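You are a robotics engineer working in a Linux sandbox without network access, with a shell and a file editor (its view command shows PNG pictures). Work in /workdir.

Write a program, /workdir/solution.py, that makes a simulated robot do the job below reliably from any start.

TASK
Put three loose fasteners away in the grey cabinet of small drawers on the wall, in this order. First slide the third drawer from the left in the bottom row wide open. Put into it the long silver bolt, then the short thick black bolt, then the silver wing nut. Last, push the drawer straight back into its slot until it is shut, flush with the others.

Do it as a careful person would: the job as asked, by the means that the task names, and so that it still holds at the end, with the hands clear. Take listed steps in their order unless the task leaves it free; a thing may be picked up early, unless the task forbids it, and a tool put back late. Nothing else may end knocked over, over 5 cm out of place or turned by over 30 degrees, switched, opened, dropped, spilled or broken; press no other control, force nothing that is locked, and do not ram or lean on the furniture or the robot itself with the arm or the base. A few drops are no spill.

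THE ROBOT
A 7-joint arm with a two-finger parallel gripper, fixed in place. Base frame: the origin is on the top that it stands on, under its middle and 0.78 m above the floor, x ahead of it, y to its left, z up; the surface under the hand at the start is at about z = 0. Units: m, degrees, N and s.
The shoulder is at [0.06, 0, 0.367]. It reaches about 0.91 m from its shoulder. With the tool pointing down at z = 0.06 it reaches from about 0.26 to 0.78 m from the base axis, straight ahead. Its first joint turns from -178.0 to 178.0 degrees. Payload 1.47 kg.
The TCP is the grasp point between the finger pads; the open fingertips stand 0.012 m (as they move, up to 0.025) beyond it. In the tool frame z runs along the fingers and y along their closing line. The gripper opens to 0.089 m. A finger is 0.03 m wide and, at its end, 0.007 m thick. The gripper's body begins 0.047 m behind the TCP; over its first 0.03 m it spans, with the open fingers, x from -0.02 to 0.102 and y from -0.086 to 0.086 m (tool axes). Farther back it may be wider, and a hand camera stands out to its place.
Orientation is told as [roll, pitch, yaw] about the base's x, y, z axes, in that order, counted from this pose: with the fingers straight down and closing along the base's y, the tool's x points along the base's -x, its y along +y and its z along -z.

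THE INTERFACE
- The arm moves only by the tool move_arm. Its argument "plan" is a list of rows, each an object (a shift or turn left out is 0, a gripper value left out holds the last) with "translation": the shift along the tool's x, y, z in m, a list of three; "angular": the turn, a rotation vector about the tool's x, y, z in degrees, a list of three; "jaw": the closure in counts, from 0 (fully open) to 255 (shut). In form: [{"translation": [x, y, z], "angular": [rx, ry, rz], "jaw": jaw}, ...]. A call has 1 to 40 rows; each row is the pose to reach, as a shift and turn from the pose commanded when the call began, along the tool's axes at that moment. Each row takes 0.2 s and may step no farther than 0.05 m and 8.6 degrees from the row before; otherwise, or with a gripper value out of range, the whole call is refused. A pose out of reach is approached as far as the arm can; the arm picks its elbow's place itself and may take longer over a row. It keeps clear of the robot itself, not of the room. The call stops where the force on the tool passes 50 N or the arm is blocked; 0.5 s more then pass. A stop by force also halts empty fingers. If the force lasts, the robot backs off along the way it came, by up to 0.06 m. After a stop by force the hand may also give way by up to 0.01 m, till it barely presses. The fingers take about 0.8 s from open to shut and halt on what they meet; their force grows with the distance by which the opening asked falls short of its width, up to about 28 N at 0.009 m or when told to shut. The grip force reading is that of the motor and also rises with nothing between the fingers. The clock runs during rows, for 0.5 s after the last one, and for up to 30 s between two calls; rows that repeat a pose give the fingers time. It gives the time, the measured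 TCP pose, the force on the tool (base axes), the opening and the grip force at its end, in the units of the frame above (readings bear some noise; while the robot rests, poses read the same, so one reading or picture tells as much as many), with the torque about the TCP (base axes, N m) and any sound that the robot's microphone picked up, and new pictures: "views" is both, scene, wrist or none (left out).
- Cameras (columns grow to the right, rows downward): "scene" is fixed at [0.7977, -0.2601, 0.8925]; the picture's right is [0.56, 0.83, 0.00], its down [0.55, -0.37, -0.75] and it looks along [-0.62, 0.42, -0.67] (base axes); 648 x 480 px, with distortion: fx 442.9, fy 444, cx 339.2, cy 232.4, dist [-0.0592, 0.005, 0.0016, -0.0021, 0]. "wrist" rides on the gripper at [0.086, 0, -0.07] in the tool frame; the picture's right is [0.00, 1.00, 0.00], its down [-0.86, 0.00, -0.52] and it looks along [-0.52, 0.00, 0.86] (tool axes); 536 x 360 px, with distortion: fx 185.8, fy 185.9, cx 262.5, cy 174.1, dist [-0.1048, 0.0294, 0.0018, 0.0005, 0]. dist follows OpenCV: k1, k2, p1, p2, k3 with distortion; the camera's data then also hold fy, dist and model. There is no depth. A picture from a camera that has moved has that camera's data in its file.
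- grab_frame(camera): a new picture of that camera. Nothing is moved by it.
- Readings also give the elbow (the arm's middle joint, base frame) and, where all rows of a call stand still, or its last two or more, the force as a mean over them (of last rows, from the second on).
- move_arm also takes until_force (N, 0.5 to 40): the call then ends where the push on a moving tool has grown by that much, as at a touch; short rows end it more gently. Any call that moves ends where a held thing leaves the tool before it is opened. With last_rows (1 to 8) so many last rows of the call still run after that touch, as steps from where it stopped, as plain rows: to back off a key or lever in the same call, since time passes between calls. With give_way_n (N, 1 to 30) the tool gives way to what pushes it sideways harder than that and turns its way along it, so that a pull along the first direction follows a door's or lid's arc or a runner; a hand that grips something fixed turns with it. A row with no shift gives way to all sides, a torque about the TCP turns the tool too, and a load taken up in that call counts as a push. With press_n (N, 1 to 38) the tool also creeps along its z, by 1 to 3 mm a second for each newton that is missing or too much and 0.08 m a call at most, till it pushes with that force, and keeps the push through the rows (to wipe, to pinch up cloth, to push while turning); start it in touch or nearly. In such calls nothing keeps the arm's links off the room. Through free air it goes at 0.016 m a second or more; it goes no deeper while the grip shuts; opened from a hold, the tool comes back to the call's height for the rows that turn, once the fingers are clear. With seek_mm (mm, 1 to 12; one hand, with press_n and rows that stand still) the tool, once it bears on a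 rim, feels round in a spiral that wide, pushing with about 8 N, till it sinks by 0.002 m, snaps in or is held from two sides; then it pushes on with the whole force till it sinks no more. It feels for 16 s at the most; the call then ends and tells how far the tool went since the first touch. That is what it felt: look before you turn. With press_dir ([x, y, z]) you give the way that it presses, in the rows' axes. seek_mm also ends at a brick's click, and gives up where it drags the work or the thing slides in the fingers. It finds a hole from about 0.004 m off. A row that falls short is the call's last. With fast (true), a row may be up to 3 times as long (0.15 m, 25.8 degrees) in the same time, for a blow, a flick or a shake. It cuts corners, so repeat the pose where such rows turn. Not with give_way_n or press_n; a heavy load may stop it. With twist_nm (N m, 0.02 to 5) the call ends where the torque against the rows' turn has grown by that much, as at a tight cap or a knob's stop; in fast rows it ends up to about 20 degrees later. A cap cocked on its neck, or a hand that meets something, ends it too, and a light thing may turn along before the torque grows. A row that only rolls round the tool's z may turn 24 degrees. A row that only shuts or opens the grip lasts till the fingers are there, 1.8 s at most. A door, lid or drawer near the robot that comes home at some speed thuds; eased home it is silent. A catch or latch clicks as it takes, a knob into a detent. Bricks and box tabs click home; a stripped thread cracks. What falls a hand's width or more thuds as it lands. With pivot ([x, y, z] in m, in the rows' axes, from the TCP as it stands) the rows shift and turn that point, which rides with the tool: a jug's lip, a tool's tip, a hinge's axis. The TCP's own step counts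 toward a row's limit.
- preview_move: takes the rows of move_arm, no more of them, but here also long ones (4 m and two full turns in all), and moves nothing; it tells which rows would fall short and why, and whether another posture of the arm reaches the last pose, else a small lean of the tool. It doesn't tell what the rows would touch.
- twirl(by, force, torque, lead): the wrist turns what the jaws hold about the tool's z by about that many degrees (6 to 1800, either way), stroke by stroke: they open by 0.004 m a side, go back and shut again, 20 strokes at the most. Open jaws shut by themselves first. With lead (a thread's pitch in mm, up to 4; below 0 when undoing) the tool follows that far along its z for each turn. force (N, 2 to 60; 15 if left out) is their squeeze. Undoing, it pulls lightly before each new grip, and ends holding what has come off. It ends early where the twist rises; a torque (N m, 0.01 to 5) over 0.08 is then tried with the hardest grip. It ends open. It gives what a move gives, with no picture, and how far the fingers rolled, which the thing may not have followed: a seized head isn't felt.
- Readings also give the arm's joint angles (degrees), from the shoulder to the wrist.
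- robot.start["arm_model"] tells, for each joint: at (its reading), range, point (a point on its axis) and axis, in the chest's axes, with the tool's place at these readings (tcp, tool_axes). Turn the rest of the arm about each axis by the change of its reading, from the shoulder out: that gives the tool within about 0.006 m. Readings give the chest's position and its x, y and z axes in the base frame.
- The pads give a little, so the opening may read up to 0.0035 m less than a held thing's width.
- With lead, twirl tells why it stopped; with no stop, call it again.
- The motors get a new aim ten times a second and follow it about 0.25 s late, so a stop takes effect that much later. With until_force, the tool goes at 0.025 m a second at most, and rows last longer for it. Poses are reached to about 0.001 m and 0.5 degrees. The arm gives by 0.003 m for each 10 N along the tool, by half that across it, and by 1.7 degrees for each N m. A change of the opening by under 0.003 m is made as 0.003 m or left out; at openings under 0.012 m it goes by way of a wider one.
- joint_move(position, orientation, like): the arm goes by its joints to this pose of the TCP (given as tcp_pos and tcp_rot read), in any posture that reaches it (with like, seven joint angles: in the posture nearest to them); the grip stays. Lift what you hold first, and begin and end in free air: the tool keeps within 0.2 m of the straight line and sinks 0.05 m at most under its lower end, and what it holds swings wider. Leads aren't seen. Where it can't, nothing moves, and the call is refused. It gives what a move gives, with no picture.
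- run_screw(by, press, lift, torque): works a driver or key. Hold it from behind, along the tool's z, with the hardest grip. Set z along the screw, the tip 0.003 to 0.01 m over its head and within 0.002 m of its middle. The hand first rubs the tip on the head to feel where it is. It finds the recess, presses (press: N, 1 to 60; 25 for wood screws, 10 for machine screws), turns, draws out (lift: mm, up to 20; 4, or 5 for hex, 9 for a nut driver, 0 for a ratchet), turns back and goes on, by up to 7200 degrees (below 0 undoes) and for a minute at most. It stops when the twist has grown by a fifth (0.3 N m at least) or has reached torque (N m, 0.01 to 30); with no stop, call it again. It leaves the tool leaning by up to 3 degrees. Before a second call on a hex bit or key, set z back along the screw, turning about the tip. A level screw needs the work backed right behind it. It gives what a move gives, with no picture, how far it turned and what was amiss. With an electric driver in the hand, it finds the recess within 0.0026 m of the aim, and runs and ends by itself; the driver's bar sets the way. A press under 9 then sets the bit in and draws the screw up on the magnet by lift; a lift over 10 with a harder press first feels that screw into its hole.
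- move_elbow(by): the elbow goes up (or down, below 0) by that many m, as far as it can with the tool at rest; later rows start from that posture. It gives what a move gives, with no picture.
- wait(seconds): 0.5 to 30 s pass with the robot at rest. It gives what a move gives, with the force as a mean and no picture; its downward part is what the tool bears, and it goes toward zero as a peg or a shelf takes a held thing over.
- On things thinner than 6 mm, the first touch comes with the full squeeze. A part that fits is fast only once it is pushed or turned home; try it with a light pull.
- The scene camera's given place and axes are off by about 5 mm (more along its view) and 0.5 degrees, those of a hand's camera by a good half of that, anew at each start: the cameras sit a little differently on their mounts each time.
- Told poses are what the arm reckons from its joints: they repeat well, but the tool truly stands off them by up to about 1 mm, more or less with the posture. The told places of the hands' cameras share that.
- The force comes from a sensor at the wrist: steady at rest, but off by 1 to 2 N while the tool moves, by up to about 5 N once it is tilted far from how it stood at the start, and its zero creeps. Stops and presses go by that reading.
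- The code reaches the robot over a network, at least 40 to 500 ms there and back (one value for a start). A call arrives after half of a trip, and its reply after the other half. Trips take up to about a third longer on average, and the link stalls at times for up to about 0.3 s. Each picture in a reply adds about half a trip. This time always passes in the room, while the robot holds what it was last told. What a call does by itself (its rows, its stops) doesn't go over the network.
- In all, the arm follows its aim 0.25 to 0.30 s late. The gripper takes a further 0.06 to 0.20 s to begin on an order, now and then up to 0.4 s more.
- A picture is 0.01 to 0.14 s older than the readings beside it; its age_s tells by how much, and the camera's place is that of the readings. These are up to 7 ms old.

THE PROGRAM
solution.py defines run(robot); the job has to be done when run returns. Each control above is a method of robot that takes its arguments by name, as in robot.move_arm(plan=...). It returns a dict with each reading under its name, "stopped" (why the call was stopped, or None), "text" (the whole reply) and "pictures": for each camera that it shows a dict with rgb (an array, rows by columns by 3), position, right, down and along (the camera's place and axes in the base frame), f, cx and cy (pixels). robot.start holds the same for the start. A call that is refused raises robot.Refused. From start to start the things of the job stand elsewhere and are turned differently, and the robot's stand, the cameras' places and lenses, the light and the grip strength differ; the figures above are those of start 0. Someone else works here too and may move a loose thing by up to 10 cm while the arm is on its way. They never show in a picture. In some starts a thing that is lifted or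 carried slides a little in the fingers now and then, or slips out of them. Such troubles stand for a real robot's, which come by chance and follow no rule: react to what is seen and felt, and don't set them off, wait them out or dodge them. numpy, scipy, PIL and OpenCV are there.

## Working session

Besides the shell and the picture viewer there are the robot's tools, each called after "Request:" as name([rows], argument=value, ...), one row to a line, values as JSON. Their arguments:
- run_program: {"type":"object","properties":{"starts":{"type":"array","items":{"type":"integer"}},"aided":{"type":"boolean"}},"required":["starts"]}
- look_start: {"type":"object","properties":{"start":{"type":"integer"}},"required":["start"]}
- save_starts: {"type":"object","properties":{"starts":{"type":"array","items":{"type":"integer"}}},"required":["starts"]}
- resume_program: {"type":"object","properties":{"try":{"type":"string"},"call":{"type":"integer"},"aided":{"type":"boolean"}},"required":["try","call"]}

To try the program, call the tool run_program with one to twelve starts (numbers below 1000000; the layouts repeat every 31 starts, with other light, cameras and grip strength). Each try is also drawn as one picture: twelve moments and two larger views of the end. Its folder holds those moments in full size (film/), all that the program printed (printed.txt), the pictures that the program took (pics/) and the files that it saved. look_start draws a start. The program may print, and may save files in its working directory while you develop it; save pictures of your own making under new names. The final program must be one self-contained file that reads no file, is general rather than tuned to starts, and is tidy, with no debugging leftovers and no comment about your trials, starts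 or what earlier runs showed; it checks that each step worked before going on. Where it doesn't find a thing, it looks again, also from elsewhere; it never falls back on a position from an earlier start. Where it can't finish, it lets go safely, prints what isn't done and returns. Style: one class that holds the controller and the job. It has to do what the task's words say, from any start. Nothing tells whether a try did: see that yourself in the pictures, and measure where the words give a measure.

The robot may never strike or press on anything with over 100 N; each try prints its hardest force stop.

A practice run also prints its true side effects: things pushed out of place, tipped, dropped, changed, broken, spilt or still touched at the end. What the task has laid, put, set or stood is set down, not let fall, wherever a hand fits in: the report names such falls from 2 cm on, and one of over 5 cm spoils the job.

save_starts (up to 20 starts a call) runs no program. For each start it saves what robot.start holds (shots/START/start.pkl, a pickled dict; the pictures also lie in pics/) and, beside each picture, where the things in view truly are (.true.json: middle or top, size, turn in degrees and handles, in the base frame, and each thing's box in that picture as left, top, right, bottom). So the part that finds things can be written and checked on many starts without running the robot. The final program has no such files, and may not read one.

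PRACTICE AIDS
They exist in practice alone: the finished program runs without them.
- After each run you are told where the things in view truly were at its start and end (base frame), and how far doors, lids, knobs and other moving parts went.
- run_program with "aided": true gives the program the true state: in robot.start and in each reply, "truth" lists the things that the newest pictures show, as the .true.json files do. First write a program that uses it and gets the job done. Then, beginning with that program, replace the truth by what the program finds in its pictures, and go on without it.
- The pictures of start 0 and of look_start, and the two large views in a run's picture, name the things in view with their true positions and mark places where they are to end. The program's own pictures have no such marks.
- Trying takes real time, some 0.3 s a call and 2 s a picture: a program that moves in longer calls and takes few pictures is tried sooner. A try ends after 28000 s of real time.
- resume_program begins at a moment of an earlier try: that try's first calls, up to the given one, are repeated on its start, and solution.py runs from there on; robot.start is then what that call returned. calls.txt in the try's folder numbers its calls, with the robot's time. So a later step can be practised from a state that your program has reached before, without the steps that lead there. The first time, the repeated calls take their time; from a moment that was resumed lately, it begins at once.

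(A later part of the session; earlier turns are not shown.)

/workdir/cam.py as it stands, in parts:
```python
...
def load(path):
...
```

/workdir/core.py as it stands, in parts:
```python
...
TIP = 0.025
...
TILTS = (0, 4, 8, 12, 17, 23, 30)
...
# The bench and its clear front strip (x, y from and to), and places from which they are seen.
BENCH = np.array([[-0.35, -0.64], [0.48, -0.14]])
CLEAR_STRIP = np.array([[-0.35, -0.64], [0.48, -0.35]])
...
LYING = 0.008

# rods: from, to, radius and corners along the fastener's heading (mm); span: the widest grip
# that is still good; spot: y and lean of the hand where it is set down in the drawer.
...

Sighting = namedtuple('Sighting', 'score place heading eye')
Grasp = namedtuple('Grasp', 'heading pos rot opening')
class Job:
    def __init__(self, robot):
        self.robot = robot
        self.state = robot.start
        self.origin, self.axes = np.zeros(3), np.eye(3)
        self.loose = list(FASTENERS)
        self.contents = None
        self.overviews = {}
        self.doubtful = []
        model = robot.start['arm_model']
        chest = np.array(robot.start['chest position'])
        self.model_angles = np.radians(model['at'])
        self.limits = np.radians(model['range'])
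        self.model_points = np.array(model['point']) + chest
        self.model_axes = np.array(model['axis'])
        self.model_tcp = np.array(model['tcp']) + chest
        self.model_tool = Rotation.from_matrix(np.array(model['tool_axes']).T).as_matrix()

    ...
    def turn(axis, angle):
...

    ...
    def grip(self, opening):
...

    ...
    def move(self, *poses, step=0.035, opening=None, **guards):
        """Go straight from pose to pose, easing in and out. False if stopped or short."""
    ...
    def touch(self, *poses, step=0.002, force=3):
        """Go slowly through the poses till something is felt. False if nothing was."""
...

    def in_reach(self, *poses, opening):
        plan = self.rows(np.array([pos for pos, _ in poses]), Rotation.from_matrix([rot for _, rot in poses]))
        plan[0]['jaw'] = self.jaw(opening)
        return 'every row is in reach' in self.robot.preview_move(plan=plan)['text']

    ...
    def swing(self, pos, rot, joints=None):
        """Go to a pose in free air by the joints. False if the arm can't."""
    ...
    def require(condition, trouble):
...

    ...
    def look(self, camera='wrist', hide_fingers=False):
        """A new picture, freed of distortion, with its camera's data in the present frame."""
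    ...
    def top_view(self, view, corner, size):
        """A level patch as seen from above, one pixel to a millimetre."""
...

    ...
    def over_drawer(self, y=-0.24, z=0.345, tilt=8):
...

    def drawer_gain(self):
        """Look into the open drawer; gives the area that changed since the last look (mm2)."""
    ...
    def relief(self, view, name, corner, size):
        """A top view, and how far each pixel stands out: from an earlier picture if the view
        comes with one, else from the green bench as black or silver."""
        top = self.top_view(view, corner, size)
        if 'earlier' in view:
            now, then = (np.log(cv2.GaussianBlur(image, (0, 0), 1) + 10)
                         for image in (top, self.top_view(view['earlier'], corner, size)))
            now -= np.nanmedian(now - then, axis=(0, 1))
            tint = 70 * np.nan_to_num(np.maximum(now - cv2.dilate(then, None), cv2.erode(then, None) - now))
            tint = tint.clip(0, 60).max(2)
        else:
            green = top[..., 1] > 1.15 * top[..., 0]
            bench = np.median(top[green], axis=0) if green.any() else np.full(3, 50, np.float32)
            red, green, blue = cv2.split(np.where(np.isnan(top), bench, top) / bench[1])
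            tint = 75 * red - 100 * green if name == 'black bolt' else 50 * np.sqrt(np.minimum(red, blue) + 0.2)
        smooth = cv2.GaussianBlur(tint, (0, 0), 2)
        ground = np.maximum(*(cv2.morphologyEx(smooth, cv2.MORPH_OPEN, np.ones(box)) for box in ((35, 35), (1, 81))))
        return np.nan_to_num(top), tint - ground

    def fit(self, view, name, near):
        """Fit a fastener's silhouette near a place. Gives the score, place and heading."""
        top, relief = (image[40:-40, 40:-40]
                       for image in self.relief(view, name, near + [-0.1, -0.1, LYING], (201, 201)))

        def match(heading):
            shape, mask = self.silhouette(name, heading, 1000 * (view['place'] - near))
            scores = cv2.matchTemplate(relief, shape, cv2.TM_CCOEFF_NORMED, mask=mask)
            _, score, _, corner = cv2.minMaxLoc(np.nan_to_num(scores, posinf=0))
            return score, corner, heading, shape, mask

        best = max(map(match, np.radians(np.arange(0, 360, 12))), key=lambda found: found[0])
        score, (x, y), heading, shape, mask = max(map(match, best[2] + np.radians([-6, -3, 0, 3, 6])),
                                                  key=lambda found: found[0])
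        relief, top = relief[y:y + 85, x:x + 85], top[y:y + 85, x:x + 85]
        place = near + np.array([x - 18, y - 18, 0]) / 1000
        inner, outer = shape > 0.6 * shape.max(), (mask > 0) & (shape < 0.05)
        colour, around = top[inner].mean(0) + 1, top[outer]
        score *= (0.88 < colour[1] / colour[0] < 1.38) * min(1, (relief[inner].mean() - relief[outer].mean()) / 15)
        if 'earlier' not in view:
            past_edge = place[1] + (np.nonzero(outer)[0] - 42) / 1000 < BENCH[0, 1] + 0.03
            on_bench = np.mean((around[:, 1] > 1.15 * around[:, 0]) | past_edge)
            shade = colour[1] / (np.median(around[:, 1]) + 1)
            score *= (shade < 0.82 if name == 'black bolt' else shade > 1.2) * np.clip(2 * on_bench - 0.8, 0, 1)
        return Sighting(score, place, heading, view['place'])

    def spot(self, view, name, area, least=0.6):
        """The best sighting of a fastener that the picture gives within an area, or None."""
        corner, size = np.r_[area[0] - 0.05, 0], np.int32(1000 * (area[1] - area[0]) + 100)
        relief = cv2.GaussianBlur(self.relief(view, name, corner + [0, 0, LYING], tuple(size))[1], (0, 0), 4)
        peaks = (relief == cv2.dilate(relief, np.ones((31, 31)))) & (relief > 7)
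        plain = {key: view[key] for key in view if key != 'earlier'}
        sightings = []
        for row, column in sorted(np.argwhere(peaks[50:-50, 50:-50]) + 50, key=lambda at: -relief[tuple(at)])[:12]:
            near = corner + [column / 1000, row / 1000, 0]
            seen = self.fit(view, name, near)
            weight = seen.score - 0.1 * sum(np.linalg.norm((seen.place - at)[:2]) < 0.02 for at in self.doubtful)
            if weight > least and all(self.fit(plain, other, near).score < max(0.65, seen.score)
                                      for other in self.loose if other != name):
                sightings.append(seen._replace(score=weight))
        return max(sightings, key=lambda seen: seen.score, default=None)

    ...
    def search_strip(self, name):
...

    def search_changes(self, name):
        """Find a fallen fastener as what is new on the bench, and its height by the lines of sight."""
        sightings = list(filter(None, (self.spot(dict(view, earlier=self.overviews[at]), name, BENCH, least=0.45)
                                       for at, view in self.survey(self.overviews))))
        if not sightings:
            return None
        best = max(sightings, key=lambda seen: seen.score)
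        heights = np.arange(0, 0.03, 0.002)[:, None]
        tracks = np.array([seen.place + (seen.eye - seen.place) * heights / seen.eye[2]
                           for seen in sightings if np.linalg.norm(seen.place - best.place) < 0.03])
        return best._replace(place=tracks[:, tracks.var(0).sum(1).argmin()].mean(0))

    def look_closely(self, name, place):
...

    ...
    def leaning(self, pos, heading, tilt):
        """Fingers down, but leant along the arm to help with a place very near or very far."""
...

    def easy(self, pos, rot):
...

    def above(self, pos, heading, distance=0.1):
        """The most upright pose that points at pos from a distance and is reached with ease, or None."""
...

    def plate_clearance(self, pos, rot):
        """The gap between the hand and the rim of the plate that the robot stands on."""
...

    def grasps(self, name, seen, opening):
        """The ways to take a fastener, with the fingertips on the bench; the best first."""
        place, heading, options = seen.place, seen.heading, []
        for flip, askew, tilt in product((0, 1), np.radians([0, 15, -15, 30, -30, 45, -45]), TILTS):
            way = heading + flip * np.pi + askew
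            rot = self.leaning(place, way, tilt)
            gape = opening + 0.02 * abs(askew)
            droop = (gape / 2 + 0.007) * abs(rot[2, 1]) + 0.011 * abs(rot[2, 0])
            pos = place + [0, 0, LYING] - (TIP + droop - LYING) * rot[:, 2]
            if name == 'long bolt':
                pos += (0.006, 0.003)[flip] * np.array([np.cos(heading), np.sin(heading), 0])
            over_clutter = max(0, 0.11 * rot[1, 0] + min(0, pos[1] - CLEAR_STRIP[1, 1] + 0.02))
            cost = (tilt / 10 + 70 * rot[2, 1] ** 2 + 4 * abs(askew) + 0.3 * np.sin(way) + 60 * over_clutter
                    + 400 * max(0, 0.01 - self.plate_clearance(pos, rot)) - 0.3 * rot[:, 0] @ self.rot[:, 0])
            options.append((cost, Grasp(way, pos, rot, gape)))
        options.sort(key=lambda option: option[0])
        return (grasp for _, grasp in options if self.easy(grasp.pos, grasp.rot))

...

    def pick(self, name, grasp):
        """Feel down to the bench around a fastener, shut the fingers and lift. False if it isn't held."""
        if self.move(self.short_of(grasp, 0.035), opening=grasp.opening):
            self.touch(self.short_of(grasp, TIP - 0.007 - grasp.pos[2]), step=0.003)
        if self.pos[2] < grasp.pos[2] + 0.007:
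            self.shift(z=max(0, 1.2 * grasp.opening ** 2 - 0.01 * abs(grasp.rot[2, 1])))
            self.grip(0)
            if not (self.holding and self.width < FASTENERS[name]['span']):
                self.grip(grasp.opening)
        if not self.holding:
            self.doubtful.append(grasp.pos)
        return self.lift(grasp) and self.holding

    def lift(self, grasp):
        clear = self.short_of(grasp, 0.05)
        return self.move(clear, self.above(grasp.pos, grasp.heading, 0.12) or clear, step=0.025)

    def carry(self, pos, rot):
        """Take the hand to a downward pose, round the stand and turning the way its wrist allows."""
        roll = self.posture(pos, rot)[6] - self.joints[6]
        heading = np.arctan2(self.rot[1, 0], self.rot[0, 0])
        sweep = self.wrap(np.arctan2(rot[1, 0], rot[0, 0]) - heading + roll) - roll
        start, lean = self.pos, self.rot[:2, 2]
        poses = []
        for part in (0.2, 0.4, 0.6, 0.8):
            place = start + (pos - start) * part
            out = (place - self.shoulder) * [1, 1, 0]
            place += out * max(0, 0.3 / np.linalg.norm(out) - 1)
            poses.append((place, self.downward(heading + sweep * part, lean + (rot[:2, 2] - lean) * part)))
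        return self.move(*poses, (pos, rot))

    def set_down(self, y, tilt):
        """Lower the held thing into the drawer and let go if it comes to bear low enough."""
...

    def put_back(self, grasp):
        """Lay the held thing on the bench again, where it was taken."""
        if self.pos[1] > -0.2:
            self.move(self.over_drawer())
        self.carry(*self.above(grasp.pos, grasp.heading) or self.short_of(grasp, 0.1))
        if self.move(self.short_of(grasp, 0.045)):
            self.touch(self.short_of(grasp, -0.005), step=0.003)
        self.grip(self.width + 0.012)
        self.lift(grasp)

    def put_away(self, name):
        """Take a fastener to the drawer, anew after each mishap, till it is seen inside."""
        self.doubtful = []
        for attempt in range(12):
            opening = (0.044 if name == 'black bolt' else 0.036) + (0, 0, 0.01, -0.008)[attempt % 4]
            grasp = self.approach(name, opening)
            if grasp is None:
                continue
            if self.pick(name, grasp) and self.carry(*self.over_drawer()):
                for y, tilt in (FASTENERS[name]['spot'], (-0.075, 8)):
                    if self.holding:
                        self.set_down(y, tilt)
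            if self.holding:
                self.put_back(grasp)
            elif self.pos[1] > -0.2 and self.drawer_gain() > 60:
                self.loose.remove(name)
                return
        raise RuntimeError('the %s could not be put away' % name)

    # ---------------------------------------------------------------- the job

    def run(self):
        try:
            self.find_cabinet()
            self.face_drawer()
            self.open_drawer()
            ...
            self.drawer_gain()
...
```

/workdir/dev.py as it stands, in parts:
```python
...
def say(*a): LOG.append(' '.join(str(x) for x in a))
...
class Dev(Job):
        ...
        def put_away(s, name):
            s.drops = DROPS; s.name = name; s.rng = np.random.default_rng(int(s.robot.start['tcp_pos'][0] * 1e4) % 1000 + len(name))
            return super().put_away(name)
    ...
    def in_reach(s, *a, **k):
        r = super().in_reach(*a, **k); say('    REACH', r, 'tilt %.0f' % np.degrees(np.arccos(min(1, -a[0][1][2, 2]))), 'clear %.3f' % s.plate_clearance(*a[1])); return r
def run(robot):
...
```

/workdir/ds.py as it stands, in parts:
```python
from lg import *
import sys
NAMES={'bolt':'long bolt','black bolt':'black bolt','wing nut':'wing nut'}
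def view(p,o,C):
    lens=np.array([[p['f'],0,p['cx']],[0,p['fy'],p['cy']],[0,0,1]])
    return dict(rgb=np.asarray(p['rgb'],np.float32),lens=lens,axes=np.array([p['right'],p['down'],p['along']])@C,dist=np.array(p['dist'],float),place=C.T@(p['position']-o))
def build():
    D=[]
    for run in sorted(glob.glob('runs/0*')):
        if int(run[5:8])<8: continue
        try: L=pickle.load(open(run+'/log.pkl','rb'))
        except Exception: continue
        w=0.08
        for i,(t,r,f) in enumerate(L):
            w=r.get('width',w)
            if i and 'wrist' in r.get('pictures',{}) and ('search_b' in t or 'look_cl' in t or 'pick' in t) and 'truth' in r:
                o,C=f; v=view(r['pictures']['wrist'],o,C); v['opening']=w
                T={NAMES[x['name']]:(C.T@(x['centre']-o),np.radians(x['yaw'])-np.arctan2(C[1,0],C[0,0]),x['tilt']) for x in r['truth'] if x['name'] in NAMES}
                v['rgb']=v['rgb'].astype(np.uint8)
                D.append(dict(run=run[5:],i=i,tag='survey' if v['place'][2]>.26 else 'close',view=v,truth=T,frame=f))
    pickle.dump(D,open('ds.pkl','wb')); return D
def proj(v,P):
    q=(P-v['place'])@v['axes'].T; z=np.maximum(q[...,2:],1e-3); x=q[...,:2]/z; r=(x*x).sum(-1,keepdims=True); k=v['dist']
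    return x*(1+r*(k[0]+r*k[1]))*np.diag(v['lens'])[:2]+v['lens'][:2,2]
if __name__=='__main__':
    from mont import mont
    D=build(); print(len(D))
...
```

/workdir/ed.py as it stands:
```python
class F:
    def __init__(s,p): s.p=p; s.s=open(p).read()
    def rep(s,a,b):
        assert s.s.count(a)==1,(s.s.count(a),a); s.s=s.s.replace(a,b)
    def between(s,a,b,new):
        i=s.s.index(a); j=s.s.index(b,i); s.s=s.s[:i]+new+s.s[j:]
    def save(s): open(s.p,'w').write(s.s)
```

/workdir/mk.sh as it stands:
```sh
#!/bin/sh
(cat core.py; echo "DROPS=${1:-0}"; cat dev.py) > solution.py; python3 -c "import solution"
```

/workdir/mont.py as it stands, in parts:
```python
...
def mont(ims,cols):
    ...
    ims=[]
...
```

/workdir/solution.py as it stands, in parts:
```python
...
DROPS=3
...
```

```bash
cd /workdir && python3 - <<'E'
from ed import F
f=F('core.py')
f.rep("[0.48, -0.14]])","[0.48, -0.21]])")
f.rep("'score place heading eye'","'score place heading view'")
f.rep("return Sighting(score, place, heading, view['place'])","return Sighting(score, place, heading, view)")
f.rep("seen.place + (seen.eye - seen.place) * heights / seen.eye[2]","seen.place + (seen.view['place'] - seen.place) * heights / seen.view['place'][2]")
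f.between("            tint = 70 * np.nan_to_num(","        else:\n            green","""            change = np.maximum(now - cv2.dilate(then, None), cv2.erode(then, None) - now)
            tint = 70 * np.where(np.isnan(now - then), 0, change.clip(0, 0.85)).max(2)
""")
f.rep("weight = seen.score - 0.1 * sum(","weight = seen.score - 0.08 * sum(")
f.rep("        self.doubtful = []\n        model","        self.doubtful, self.failed = [], []\n        model")
f.between("# rods: from","WING =",'''# rods: from, to, radius and corners along the fastener's heading (mm); opening and shifts: how
# wide and where along it the fingers come down; span: the widest grip that is still good;
# spot: y and lean of the hand where it is set down in the drawer.
FASTENERS = {
    'long bolt': dict(rods=((-29, -22, 8, 6), (-22, 29, 4.3, 10)), opening=0.036,
                      shifts=(0.005, 0.014, 0.022), span=0.016, spot=(-0.046, 16)),
    'black bolt': dict(rods=((-16, 0, 9.5, 6), (0, 16, 5.7, 10)), opening=0.044,
                       shifts=(0, -0.012, 0.01), span=0.037, spot=(-0.097, 2)),
    'wing nut': dict(opening=0.036, shifts=(0, -0.01, 0.01), span=0.026, spot=(-0.075, 8)),
}
''')
f.between("    def grasps(self","    def carry(self",'''    def grasps(self, name, seen):
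        """The ways to take a fastener, the best first: upright, square to it, clear of the robot's
        plate, with the fingertips on free bench, and unlike those that have failed."""
        kind, options = FASTENERS[name], []
        top = cv2.GaussianBlur(self.top_view(seen.view, seen.place + [-0.08, -0.08, LYING], (161, 161)), (0, 0), 1.5)
        occupied = top[..., 1] < 1.12 * top[..., 0]
        along = self.turn([0, 0, 1], seen.heading)[:, 0]
        for flip, askew, tilt, shift, wider in product((0, np.pi), np.radians([0, 15, -15, 30, -30, 45, -45]),
                                                       TILTS, kind['shifts'], (0, 0.01, -0.012)):
            heading, opening = seen.heading + flip + askew, kind['opening'] + wider + 0.02 * abs(askew)
            rot = self.leaning(seen.place, heading, tilt)
            droop = (opening / 2 + 0.007) * abs(rot[2, 1]) + 0.011 * abs(rot[2, 0])
            pos = seen.place + shift * along + [0, 0, LYING] - (TIP + droop - LYING) * rot[:, 2]
            over_clutter = max(0, 0.11 * rot[1, 0] + min(0, pos[1] - CLEAR_STRIP[1, 1] + 0.02))
            if over_clutter > 0.05:
                continue
            tips = [[x, side * (opening / 2 + y), 0]
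                    for x, y, side in product((-0.012, 0, 0.012), (0, 0.005, 0.01), (1, -1))]
            columns, rows, _ = np.int32(1000 * (shift * along + tips @ rot.T) + 80.5).T
            repeats = sum(np.linalg.norm(pos - other.pos) + abs(opening - other.opening)
                          + 0.02 * abs(np.sin(heading - other.heading)) < 0.006 for other in self.failed)
            cost = (tilt / 10 + 70 * rot[2, 1] ** 2 + 4 * abs(askew) + 80 * abs(wider)
                    + 80 * abs(shift - kind['shifts'][0]) + 0.3 * np.sin(heading) - 0.3 * rot[:, 0] @ self.rot[:, 0]
                    + 60 * over_clutter + 400 * max(0, 0.01 - self.plate_clearance(pos, rot))
                    + 12 * max(0, occupied[rows, columns].mean() - 0.06) + 1.5 * repeats)
            options.append((cost, Grasp(heading, pos, rot, opening)))
        options.sort(key=lambda option: option[0])
        return (grasp for _, grasp in options if self.easy(grasp.pos, grasp.rot))

    @staticmethod
    def short_of(grasp, distance):
        return grasp.pos - distance * grasp.rot[:, 2], grasp.rot

    def hover(self, grasp):
        """A pose over a grasp, or before it, where the hand has room to turn; or None."""
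        return self.above(np.minimum(grasp.pos, [np.inf, CLEAR_STRIP[1, 1], np.inf]), grasp.heading, 0.125)

    def approach(self, name):
        """Find a fastener, hover over it and look again. Gives the grasp to take it, or None."""
        in_the_clear = self.search_strip(name)
        seen, hovering = in_the_clear or self.search_changes(name), False
        if seen is None:
            self.require(self.doubtful, 'the %s was not found' % name)
            self.doubtful = []
            return None
        for _ in range(5):
            for grasp in islice(self.grasps(name, seen), 60):
                hover = self.hover(grasp)
                if hover is None:
                    continue
                if hovering and np.linalg.norm(hover[0] - self.pos) < 0.04 and self.rot[:, 0] @ hover[1][:, 0] > -0.2:
                    if self.in_reach(*(self.short_of(grasp, at) for at in (0.08, 0.035, -0.006)), opening=grasp.opening):
                        return grasp
                elif self.swing(*hover):
                    break
            else:
                break
            place, hovering = seen.place, True
            seen = self.look_closely(name, place) if in_the_clear else seen
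            if seen is None:
                self.doubtful.append(place)
                break
        return None

    def descend(self, grasp, opening=None):
        """Feel down along a grasp. False if something is met well before it."""
        self.move(self.short_of(grasp, 0.11), opening=opening)
        if not self.touch(self.short_of(grasp, 0.025), step=0.005, force=5):
            self.touch(self.short_of(grasp, TIP - 0.007 - grasp.pos[2]), step=0.003)
        return self.pos[2] < grasp.pos[2] + 0.007

    def lift(self, grasp):
        clear = self.short_of(grasp, max(0.06, self.pos[2] + 0.01 - grasp.pos[2]))
        hover = self.hover(grasp)
        return self.move(clear, (np.r_[clear[0][:2], hover[0][2]] if grasp.pos[1] > CLEAR_STRIP[1, 1] else hover[0], hover[1]), hover, step=0.025)

    def pick(self, name, grasp):
        """Come down around a fastener, shut the fingers and lift. False if it isn't held then."""
        if self.descend(grasp, grasp.opening):
            self.shift(z=max(0, 1.2 * grasp.opening ** 2 - 0.01 * abs(grasp.rot[2, 1])))
            self.grip(0)
            if not (self.holding and self.width < FASTENERS[name]['span']):
                self.grip(grasp.opening)
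        if not self.holding:
            self.doubtful.append(grasp.pos)
            self.failed.append(grasp)
        return self.lift(grasp) and self.holding

''')
f.between("    def lift(self","    def pick(self",'''    def lift(self, grasp):
        clear = self.short_of(grasp, max(0.09, self.pos[2] + 0.01 - grasp.pos[2]))
        return self.move(clear, self.hover(grasp), step=0.025)

''')
f.between("    def put_back(self","    # ---------------------------------------------------------------- the job",'''    def put_back(self, grasp):
        """Lay the held thing down again where it was taken."""
        self.carry(*self.hover(grasp))
        self.descend(grasp)
        self.grip(self.width + 0.012)
        self.lift(grasp)

    def put_away(self, name):
        """Take a fastener to the drawer, anew after each mishap, till it is seen inside."""
        self.doubtful, self.failed = [], []
        for _ in range(14):
            grasp = self.approach(name)
            if grasp is None:
                continue
            if self.pick(name, grasp) and self.carry(*self.over_drawer()):
                for y, tilt in (FASTENERS[name]['spot'], (-0.075, 8)):
                    if self.holding:
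                        self.set_down(y, tilt)
                if self.holding:
                    self.move(self.over_drawer())
                elif self.drawer_gain() > 60:
                    self.loose.remove(name)
                    return
            if self.holding:
                self.put_back(grasp)
        raise RuntimeError('the %s could not be put away' % name)

''')
f.save()
f=F('dev.py')
f.rep("s.drops = DROPS;","s.drops = DROPS[['long bolt', 'black bolt', 'wing nut'].index(name)];")
f.rep("    def in_reach(s","""    def pick(s, name, g):
        say('    PICK', name, (g.pos * 1000).round(), round(np.degrees(g.heading)), 'open %.0f' % (g.opening * 1000)); r = super().pick(name, g); say('    HELD', r, '%.1f' % (s.width * 1000)); return r
    def in_reach(s""")
f.rep("s.plate_clearance(*a[1])","s.plate_clearance(*a[-1])")
f.save()
open('t24.py','w').write('''from lg import *
import core,time
from ds import NAMES
from mont import mont
np.set_printoptions(suppress=True,linewidth=200,precision=0)
ims=[]
for s in (13,14,15):
    L=pickle.load(open(f'runs/013_start{s}/log.pkl','rb'))
    class R:
        start=L[0][1]
        def grab_frame(s,camera): return s.rep
    j=core.Job(R()); j.origin,j.axes=L[-1][2]
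    P=[r for t,r,f in L[1:] if r.get('pictures') and t==''][:3]; Q=[r for t,r,f in L[1:] if r.get('pictures') and 'search_ch' in t][:3]
    V=[]
    for r in P+Q: j.robot.rep=r; V.append(j.look(hide_fingers=True))
    j.state=[r for t,r,f in L if 'search_ch' in t and 'tcp_pos' in r][1]
    j.overviews=dict(enumerate(V[:3])); j.survey=lambda places: enumerate(V[3:])
    seen=j.search_changes('long bolt'); t=time.time(); G=list(core.islice(j.grasps('long bolt',seen),2)); print(s,'%.2f'%seen.score,seen.place*1e3,'%.1fs'%(time.time()-t))
    top=np.nan_to_num(j.top_view(seen.view,seen.place+[-.08,-.08,.008],(161,161))); top=cv2.resize(top,None,fx=3,fy=3,interpolation=cv2.INTER_CUBIC).clip(0,170)[:,:,::-1]*1.5; top=np.ascontiguousarray(top,np.uint8)
    for g,c in zip(G,((0,255,255),(255,0,255))):
        for sd in(1,-1):
            q=np.array([[x,sd*(g.opening/2+y),.017] for x,y in((-.011,0),(.011,0),(.011,.007),(-.011,.007))])@g.rot.T+g.pos-seen.place
            cv2.polylines(top,[np.int32((q[:,:2]*1e3+80.5)*3)],True,c,1)
    ims.append(top[::-1])
cv2.imwrite('v/a.png',mont(ims,3))
''')
E
./mk.sh "(2,2,2)"; python3 t24.py
```

```text
13 0.75 [ 148. -228.    0.] 0.1s
14 0.82 [ 101. -334.    0.] 0.1s
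15 0.92 [ 138. -261.    4.] 0.1s
```

View /workdir/v/a.png

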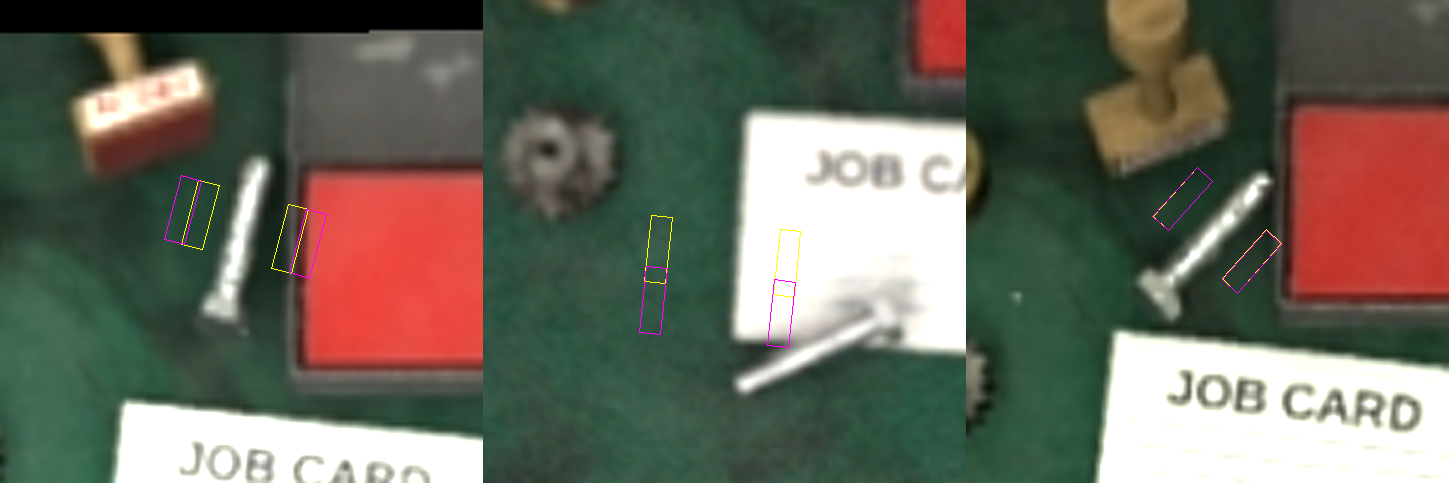

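```bash
cd /workdir && ls && wc -l core.py && sed -n 1,330p core.py
```

```text
cam.py
core.py
core_v1.py
core_v2.py
det.py
det2.py
dev.py
ds.pkl
ds.py
e1.py
e2.py
e3.py
e4.py
e5.py
ed.py
edit1.py
explib.py
kin.py
lg.py
mk.sh
mm.py
mont.py
pics
r2.pkl
rep.py
runs
shots
solution.py
start0
summ.py
summ2.py
t1.py
t10.py
t11.py
t12.py
t13.py
t14.py
t15.py
t16.py
t17.py
t18.py
t19.py
t2.py
t20.py
t21.py
t22.py
t23.py
t24.py
t3.py
t4.py
t5.py
t6.py
t7.py
t8.py
t9.py
v
684 core.py
"""Put a long bolt, a black bolt and a wing nut away in a drawer of the wall cabinet.

Poses are kept in the cabinet frame once the cabinet is found: the origin lies on the bench
under the front of the shut drawer, x runs to the right, y into the wall and z up (m, rad).
"""
from collections import namedtuple
from itertools import islice, product

import cv2
import numpy as np
from scipy.ndimage import uniform_filter1d
from scipy.spatial.transform import Rotation, Slerp

# The hand and the robot's stand (base frame).
FINGERS_DOWN = np.diag([-1.0, 1.0, -1.0])
FULL_OPENING = 0.0888
TIP = 0.025
FINGER_ROWS = 26
SHOULDER = np.array([0.06, 0.0, 0.0])
PLATE = np.array([[-0.135, -0.135, 0.1], [0.14, -0.135, 0.1], [0.14, 0.205, 0.1], [-0.135, 0.205, 0.1]])
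HAND_BOXES = np.array([[[-0.016, -0.056, -0.075], [0.016, 0.056, -0.02]],
                       [[-0.032, -0.04, -0.2], [0.032, 0.04, -0.047]],
                       [[-0.057, -0.02, -0.13], [0.108, 0.02, -0.06]]])
TILTS = (0, 4, 8, 12, 17, 23, 30)

# The cabinet: four by four drawers, each with a flat tab.
COLUMN, ROW, LOWEST_SHELF = 0.097, 0.073, 0.219
TARGET_COLUMN = 2
TAB_HEIGHT, TAB_WIDTH, TAB_TOUCH = 0.264, 0.056, -0.047
TRAVEL, DRAWER_FLOOR = 0.125, 0.232

# The bench and its clear front strip (x, y from and to), and places from which they are seen.
BENCH = np.array([[-0.35, -0.64], [0.48, -0.21]])
CLEAR_STRIP = np.array([[-0.35, -0.64], [0.48, -0.35]])
SURVEYS = ((0.08, -0.49, 0.25), (0.26, -0.47, 0.2), (-0.08, -0.47, 0.2))
OVERVIEWS = ((-0.06, -0.32, 0.25), (0.14, -0.32, 0.25), (0.08, -0.49, 0.25))
LYING = 0.008

# rods: from, to, radius and corners along the fastener's heading (mm); opening and shifts: how
# wide and where along it the fingers come down; span: the widest grip that is still good;
# spot: y and lean of the hand where it is set down in the drawer.
FASTENERS = {
    'long bolt': dict(rods=((-29, -22, 8, 6), (-22, 29, 4.3, 10)), opening=0.036,
                      shifts=(0.005, 0.014, 0.022), span=0.016, spot=(-0.046, 16)),
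    'black bolt': dict(rods=((-16, 0, 9.5, 6), (0, 16, 5.7, 10)), opening=0.044,
                       shifts=(0, -0.012, 0.01), span=0.037, spot=(-0.097, 2)),
    'wing nut': dict(opening=0.036, shifts=(0, -0.01, 0.01), span=0.026, spot=(-0.075, 8)),
}
WING = ((5, 2), (5, 8), (12, 18), (17, 19), (19, 15), (17, 10))

Sighting = namedtuple('Sighting', 'score place heading view')
Grasp = namedtuple('Grasp', 'heading pos rot opening')


class Job:
    def __init__(self, robot):
        self.robot = robot
        self.state = robot.start
        self.origin, self.axes = np.zeros(3), np.eye(3)
        self.loose = list(FASTENERS)
        self.contents = None
        self.overviews = {}
        self.doubtful, self.failed = [], []
        model = robot.start['arm_model']
        chest = np.array(robot.start['chest position'])
        self.model_angles = np.radians(model['at'])
        self.limits = np.radians(model['range'])
        self.model_points = np.array(model['point']) + chest
        self.model_axes = np.array(model['axis'])
        self.model_tcp = np.array(model['tcp']) + chest
        self.model_tool = Rotation.from_matrix(np.array(model['tool_axes']).T).as_matrix()

    # ---------------------------------------------------------------- readings

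    @property
    def pos(self):
        return self.axes.T @ (self.state['tcp_pos'] - self.origin)

    @property
    def rot(self):
        turn = Rotation.from_euler('xyz', self.state['tcp_rot'], degrees=True)
        return self.axes.T @ turn.as_matrix() @ FINGERS_DOWN

    @property
    def joints(self):
        return np.radians(self.state['joint angles'])

    @property
    def width(self):
        return self.state['width']

    @property
    def holding(self):
        return self.width > 0.003 and self.state['gripper_force'] > 8

    @property
    def shoulder(self):
        return self.axes.T @ (SHOULDER - self.origin)

    # ---------------------------------------------------------------- kinematics

    @staticmethod
    def turn(axis, angle):
        return Rotation.from_rotvec(np.multiply(axis, angle)).as_matrix()

    def downward(self, heading, lean=(0.0, 0.0)):
        """Fingers down, the camera's side towards heading, the tips swung out by lean."""
        return (self.turn([lean[1], -lean[0], 0], 1) @ self.turn([0, 0, 1], heading + np.pi)
                @ FINGERS_DOWN)

    def facing(self, pitch=10):
        """Fingers towards the wall and pitch degrees down, the camera on top."""
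        return self.downward(np.pi / 2, (0, np.radians(90 - pitch)))

    def forward(self, joints):
        """The tool's place and axes, and each joint's point and axis."""
        turns = Rotation.from_rotvec(self.model_axes * (joints - self.model_angles)[:, None])
        rot, shift = self.axes.T, -self.axes.T @ self.origin
        points, axes = [], []
        for point, axis, turn in zip(self.model_points, self.model_axes, turns.as_matrix()):
            points.append(rot @ point + shift)
            axes.append(rot @ axis)
            rot, shift = rot @ turn, shift + rot @ (point - turn @ point)
        return rot @ self.model_tcp + shift, rot @ self.model_tool, np.array(points), np.array(axes)

    def inverse(self, pos, rot, joints):
        """The joint angles near the given ones that reach a pose, or None."""
        for _ in range(60):
            at, held, points, axes = self.forward(joints)
            error = np.r_[pos - at, 0.3 * Rotation.from_matrix(rot @ held.T).as_rotvec()]
            if np.linalg.norm(error) < 3e-4:
                return joints
            jacobian = np.vstack([np.cross(axes, at - points).T, 0.3 * axes.T])
            step = jacobian.T @ np.linalg.solve(jacobian @ jacobian.T + 4e-4 * np.eye(6), error)
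            joints = np.clip(joints + step * min(1, 0.4 / np.abs(step).max()),
                             self.limits[:, 0] + 0.04, self.limits[:, 1] - 0.04)
        return None

    def posture(self, pos, rot):
        """Joint angles for a pose, with the elbow up and the arm turned towards it."""
        out = self.axes @ (pos - self.shoulder)
        azimuth = np.arctan2(out[1], out[0])
        if rot[2, 2] > -0.6:
            return self.inverse(pos, rot, np.array([azimuth, 0, 0, 2, 1.5, 1.2, -2.3]))
        camera_side = self.axes @ rot[:, 0]
        roll = self.wrap(azimuth - np.arctan2(camera_side[1], camera_side[0]))
        return self.inverse(pos, rot, np.array([azimuth, 0.3, 0, 2, 0, 0.8, roll]))

    @staticmethod
    def wrap(angle):
        return (angle + np.pi) % (2 * np.pi) - np.pi

    # ---------------------------------------------------------------- moves

    def jaw(self, opening):
        return int(np.clip(round(255 * (1 - opening / FULL_OPENING)), 0, 255))

    def grip(self, opening):
        self.state = self.robot.move_arm(plan=[{'jaw': self.jaw(opening)}])

    def rows(self, places, turns):
        angles = (Rotation.from_matrix(self.rot.T) * turns).as_rotvec(degrees=True)
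        return [{'translation': shift.tolist(), 'angular': angle.tolist()}
                for shift, angle in zip((places - self.pos) @ self.rot, angles)]

    def move(self, *poses, step=0.035, opening=None, **guards):
        """Go straight from pose to pose, easing in and out. False if stopped or short."""
        places = np.array([self.pos] + [pos for pos, _ in poses])
        turns = Rotation.from_matrix([self.rot] + [rot for _, rot in poses])
        lengths = np.maximum(np.linalg.norm(np.diff(places, axis=0), axis=1) / step,
                             (turns[:-1].inv() * turns[1:]).magnitude() / 0.125)
        marks = np.r_[0, np.cumsum(lengths + 1e-3)]
        paces = np.cumsum(np.r_[0.5, np.ones(int(marks[-1])), 0.5, 0.15, 0])
        times = np.minimum(paces / paces[-1] * marks[-1], marks[-1])
        places = np.column_stack([np.interp(times, marks, along) for along in places.T])
        turns = Slerp(marks, turns)(times)
        for part in np.array_split(np.arange(len(times)), (len(times) + 39) // 40):
            plan = self.rows(places[part], turns[part])
            if opening is not None:
                plan[0]['jaw'] = self.jaw(opening)
            self.state = self.robot.move_arm(plan=plan, **guards)
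            if self.state['stopped'] or np.linalg.norm(self.pos - places[part[-1]]) > 0.01:
                return False
        return True

    def touch(self, *poses, step=0.002, force=3):
        """Go slowly through the poses till something is felt. False if nothing was."""
        self.move(*poses, step=step, until_force=force)
        return bool(self.state['stopped'])

    def in_reach(self, *poses, opening):
        plan = self.rows(np.array([pos for pos, _ in poses]), Rotation.from_matrix([rot for _, rot in poses]))
        plan[0]['jaw'] = self.jaw(opening)
        return 'every row is in reach' in self.robot.preview_move(plan=plan)['text']

    def shift(self, x=0.0, y=0.0, z=0.0, **options):
        return self.move((self.pos + [x, y, z], self.rot), **options)

    def swing(self, pos, rot, joints=None):
        """Go to a pose in free air by the joints. False if the arm can't."""
        pos = np.asarray(pos, float)
        joints = self.posture(pos, rot) if joints is None else joints
        if joints is None:
            return False
        angles = Rotation.from_matrix(self.axes @ rot @ FINGERS_DOWN).as_euler('xyz', degrees=True)
        try:
            self.state = self.robot.joint_move(position=(self.origin + self.axes @ pos).tolist(),
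                                               orientation=angles.tolist(),
                                               like=np.degrees(joints).tolist())
        except self.robot.Refused:
            return False
        return not self.state['stopped']

    @staticmethod
    def require(condition, trouble):
        if not condition:
            raise RuntimeError(trouble)

    # ---------------------------------------------------------------- pictures

    def look(self, camera='wrist', hide_fingers=False):
        """A new picture, freed of distortion, with its camera's data in the present frame."""
        picture = self.robot.grab_frame(camera=camera)['pictures'][camera]
        rgb, cx, cy = np.array(picture['rgb'], np.float32), picture['cx'], picture['cy']
        if hide_fingers:
            rgb[int(cy) + FINGER_ROWS:] = np.nan
        lens = np.array([[picture['f'], 0, cx], [0, picture.get('fy', picture['f']), cy], [0, 0, 1]])
        padded = lens + [[0, 0, 60], [0, 0, 60], [0, 0, 0]]
        maps = cv2.initUndistortRectifyMap(lens, np.array(picture.get('dist', np.zeros(5)), float), None, padded,
                                           (rgb.shape[1] + 120, rgb.shape[0] + 120), cv2.CV_32FC1)
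        axes = np.array([picture['right'], picture['down'], picture['along']]) @ self.axes
        return dict(rgb=cv2.remap(rgb, *maps, cv2.INTER_CUBIC, borderValue=[np.nan] * 3).clip(0, 255),
                    matrix=padded @ axes, place=self.axes.T @ (picture['position'] - self.origin))

    @staticmethod
    def level_view(view, image, corner, column_step, row_step, size):
        """What the picture shows on a level plane; nan where it shows nothing."""
        plane = view['matrix'] @ np.c_[column_step, row_step, corner - view['place']]
        return cv2.warpPerspective(image, plane, size, flags=cv2.INTER_LINEAR | cv2.WARP_INVERSE_MAP,
                                   borderValue=[np.nan] * 3)

    def top_view(self, view, corner, size):
        """A level patch as seen from above, one pixel to a millimetre."""
        return self.level_view(view, view['rgb'], corner, [0.001, 0, 0], [0, 0.001, 0], size)

    def match_grid(self, view, yaws, centre, across, depth, cell=24, thicken=1):
        """Search for the dark grid of the cabinet's front, upright and near its known height.

        For each yaw the picture is cut into level slices around centre. Gives the best
        score, its yaw and the place of the target drawer's front.
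        """
        grey = cv2.erode(view['rgb'].mean(2), np.ones((thicken, thicken)))
        grey = np.log(cv2.GaussianBlur(grey, (0, 0), 0.75 + 0.25 * thicken) + 8)
        dx, dy, side = COLUMN / cell, 1.5 * COLUMN / cell, cell // 8
        depths = np.arange(*depth, dy)
        size = (int((across[1] - across[0]) / dx) + 4 * cell, len(depths))
        count = size[0] - 4 * cell
        heights = LOWEST_SHELF + ROW / 6 * np.arange(-1, 26)

        def groove(before, middle, after):
            return np.nan_to_num(np.clip((np.minimum(before, after) - middle) / 0.08, -1, 1))

        best = (-1.0, 0.0, centre)
        for yaw, rise in product(yaws, (-0.004, 0, 0.004)):
            right, inward, _ = self.turn([0, 0, 1], yaw).T
            corner = centre + right * (across[0] - (TARGET_COLUMN + 0.5) * COLUMN) + inward * depth[0]
            slices = np.array([self.level_view(view, grey, corner + [0, 0, z + rise], right * dx, inward * dy, size)
                               for z in heights])
            level = (groove(slices[0:25:6], slices[1:26:6], slices[2:27:6]).mean(0)
                     - groove(slices[3:22:6], slices[4:23:6], slices[5:24:6]).clip(0).mean(0))
            level = uniform_filter1d(level, 4 * cell)[:, 2 * cell:2 * cell + count]
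            fronts = slices[[k for k in range(24) if k % 6 >= 3]]
            fronts = np.pad(fronts, ((0, 0), (0, 0), (side, side)), constant_values=np.nan)
            grooves = groove(fronts[..., :-2 * side], fronts[..., side:-side], fronts[..., 2 * side:])
            lines, marks = grooves.mean(0), grooves.clip(0).mean(0)
            upright = sum(weight * lines[:, k * cell:k * cell + count]
                          for k, weight in enumerate((0.5, 1, 1, 1, 0.5))) / 4
            upright -= np.mean([marks[:, k * cell // 6:k * cell // 6 + count]
                                for k in range(24) if k % 6 in (2, 3, 4)], axis=0)
            score = (level + upright + np.minimum(level, upright)) / 3
            score[depths < (view['place'] - centre) @ inward + 0.08] = -1
            row, column = np.unravel_index(score.argmax(), score.shape)
            if score[row, column] > best[0]:
                best = (score[row, column], yaw, centre + right * (across[0] + dx * column) + inward * depths[row])
        return best

    def set_frame(self, yaw, place):
        self.origin = self.origin + self.axes @ place
        self.axes = self.axes @ self.turn([0, 0, 1], yaw)

    # ---------------------------------------------------------------- the cabinet

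    def find_cabinet(self):
        """Find the cabinet roughly, looking round from high above the robot's stand."""
        def search(camera):
            return self.match_grid(self.look(camera), np.radians(np.arange(-180, 180, 3)),
                                   SHOULDER, (-0.6, 0.7), (0.3, 0.8))

        self.shift(z=max(0, 0.6 - self.pos[2]))
        score, _, place = search('scene')
        guesses = [np.degrees(np.arctan2(place[1], place[0] - SHOULDER[0]))] if score > 0.1 else []
        for azimuth in [*np.clip(guesses, -90, 100), 45, -10, 95, -60, 20, 70, -35]:
            joints = np.radians([azimuth, -28, 0, 113, 0, 63, -165])
            self.swing(*self.forward(joints)[:2], joints)
            score, yaw, place = max(search('wrist'), search('scene'), key=lambda found: found[0])
            if score > 0.15:
                self.set_frame(yaw, place)
                return
        raise RuntimeError('the cabinet was not found')

    def face_drawer(self):
        """Stand before the cabinet and fix its frame from close by."""
        for height in (0.36, 0.39, 0.34, 0.42):
            self.require(self.swing((0, -0.18, height), self.facing(15)), 'the cabinet is out of reach')
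            score, yaw, place = self.match_grid(self.look(), np.radians(np.arange(-8, 9)), np.zeros(3),
                                                (-0.25, 0.25), (-0.08, 0.08), cell=48, thicken=3)
            if score < 0.2:
                continue
            self.set_frame(yaw, place)
            if np.linalg.norm(place) < 0.04:
                return
        raise RuntimeError('the drawer was not made out')

    def tab_pose(self, y):
        return np.array([0, y, TAB_HEIGHT]), self.facing()

    def pinches_tab(self):
        return abs(self.width - TAB_WIDTH) < 0.004

    def open_drawer(self):
```

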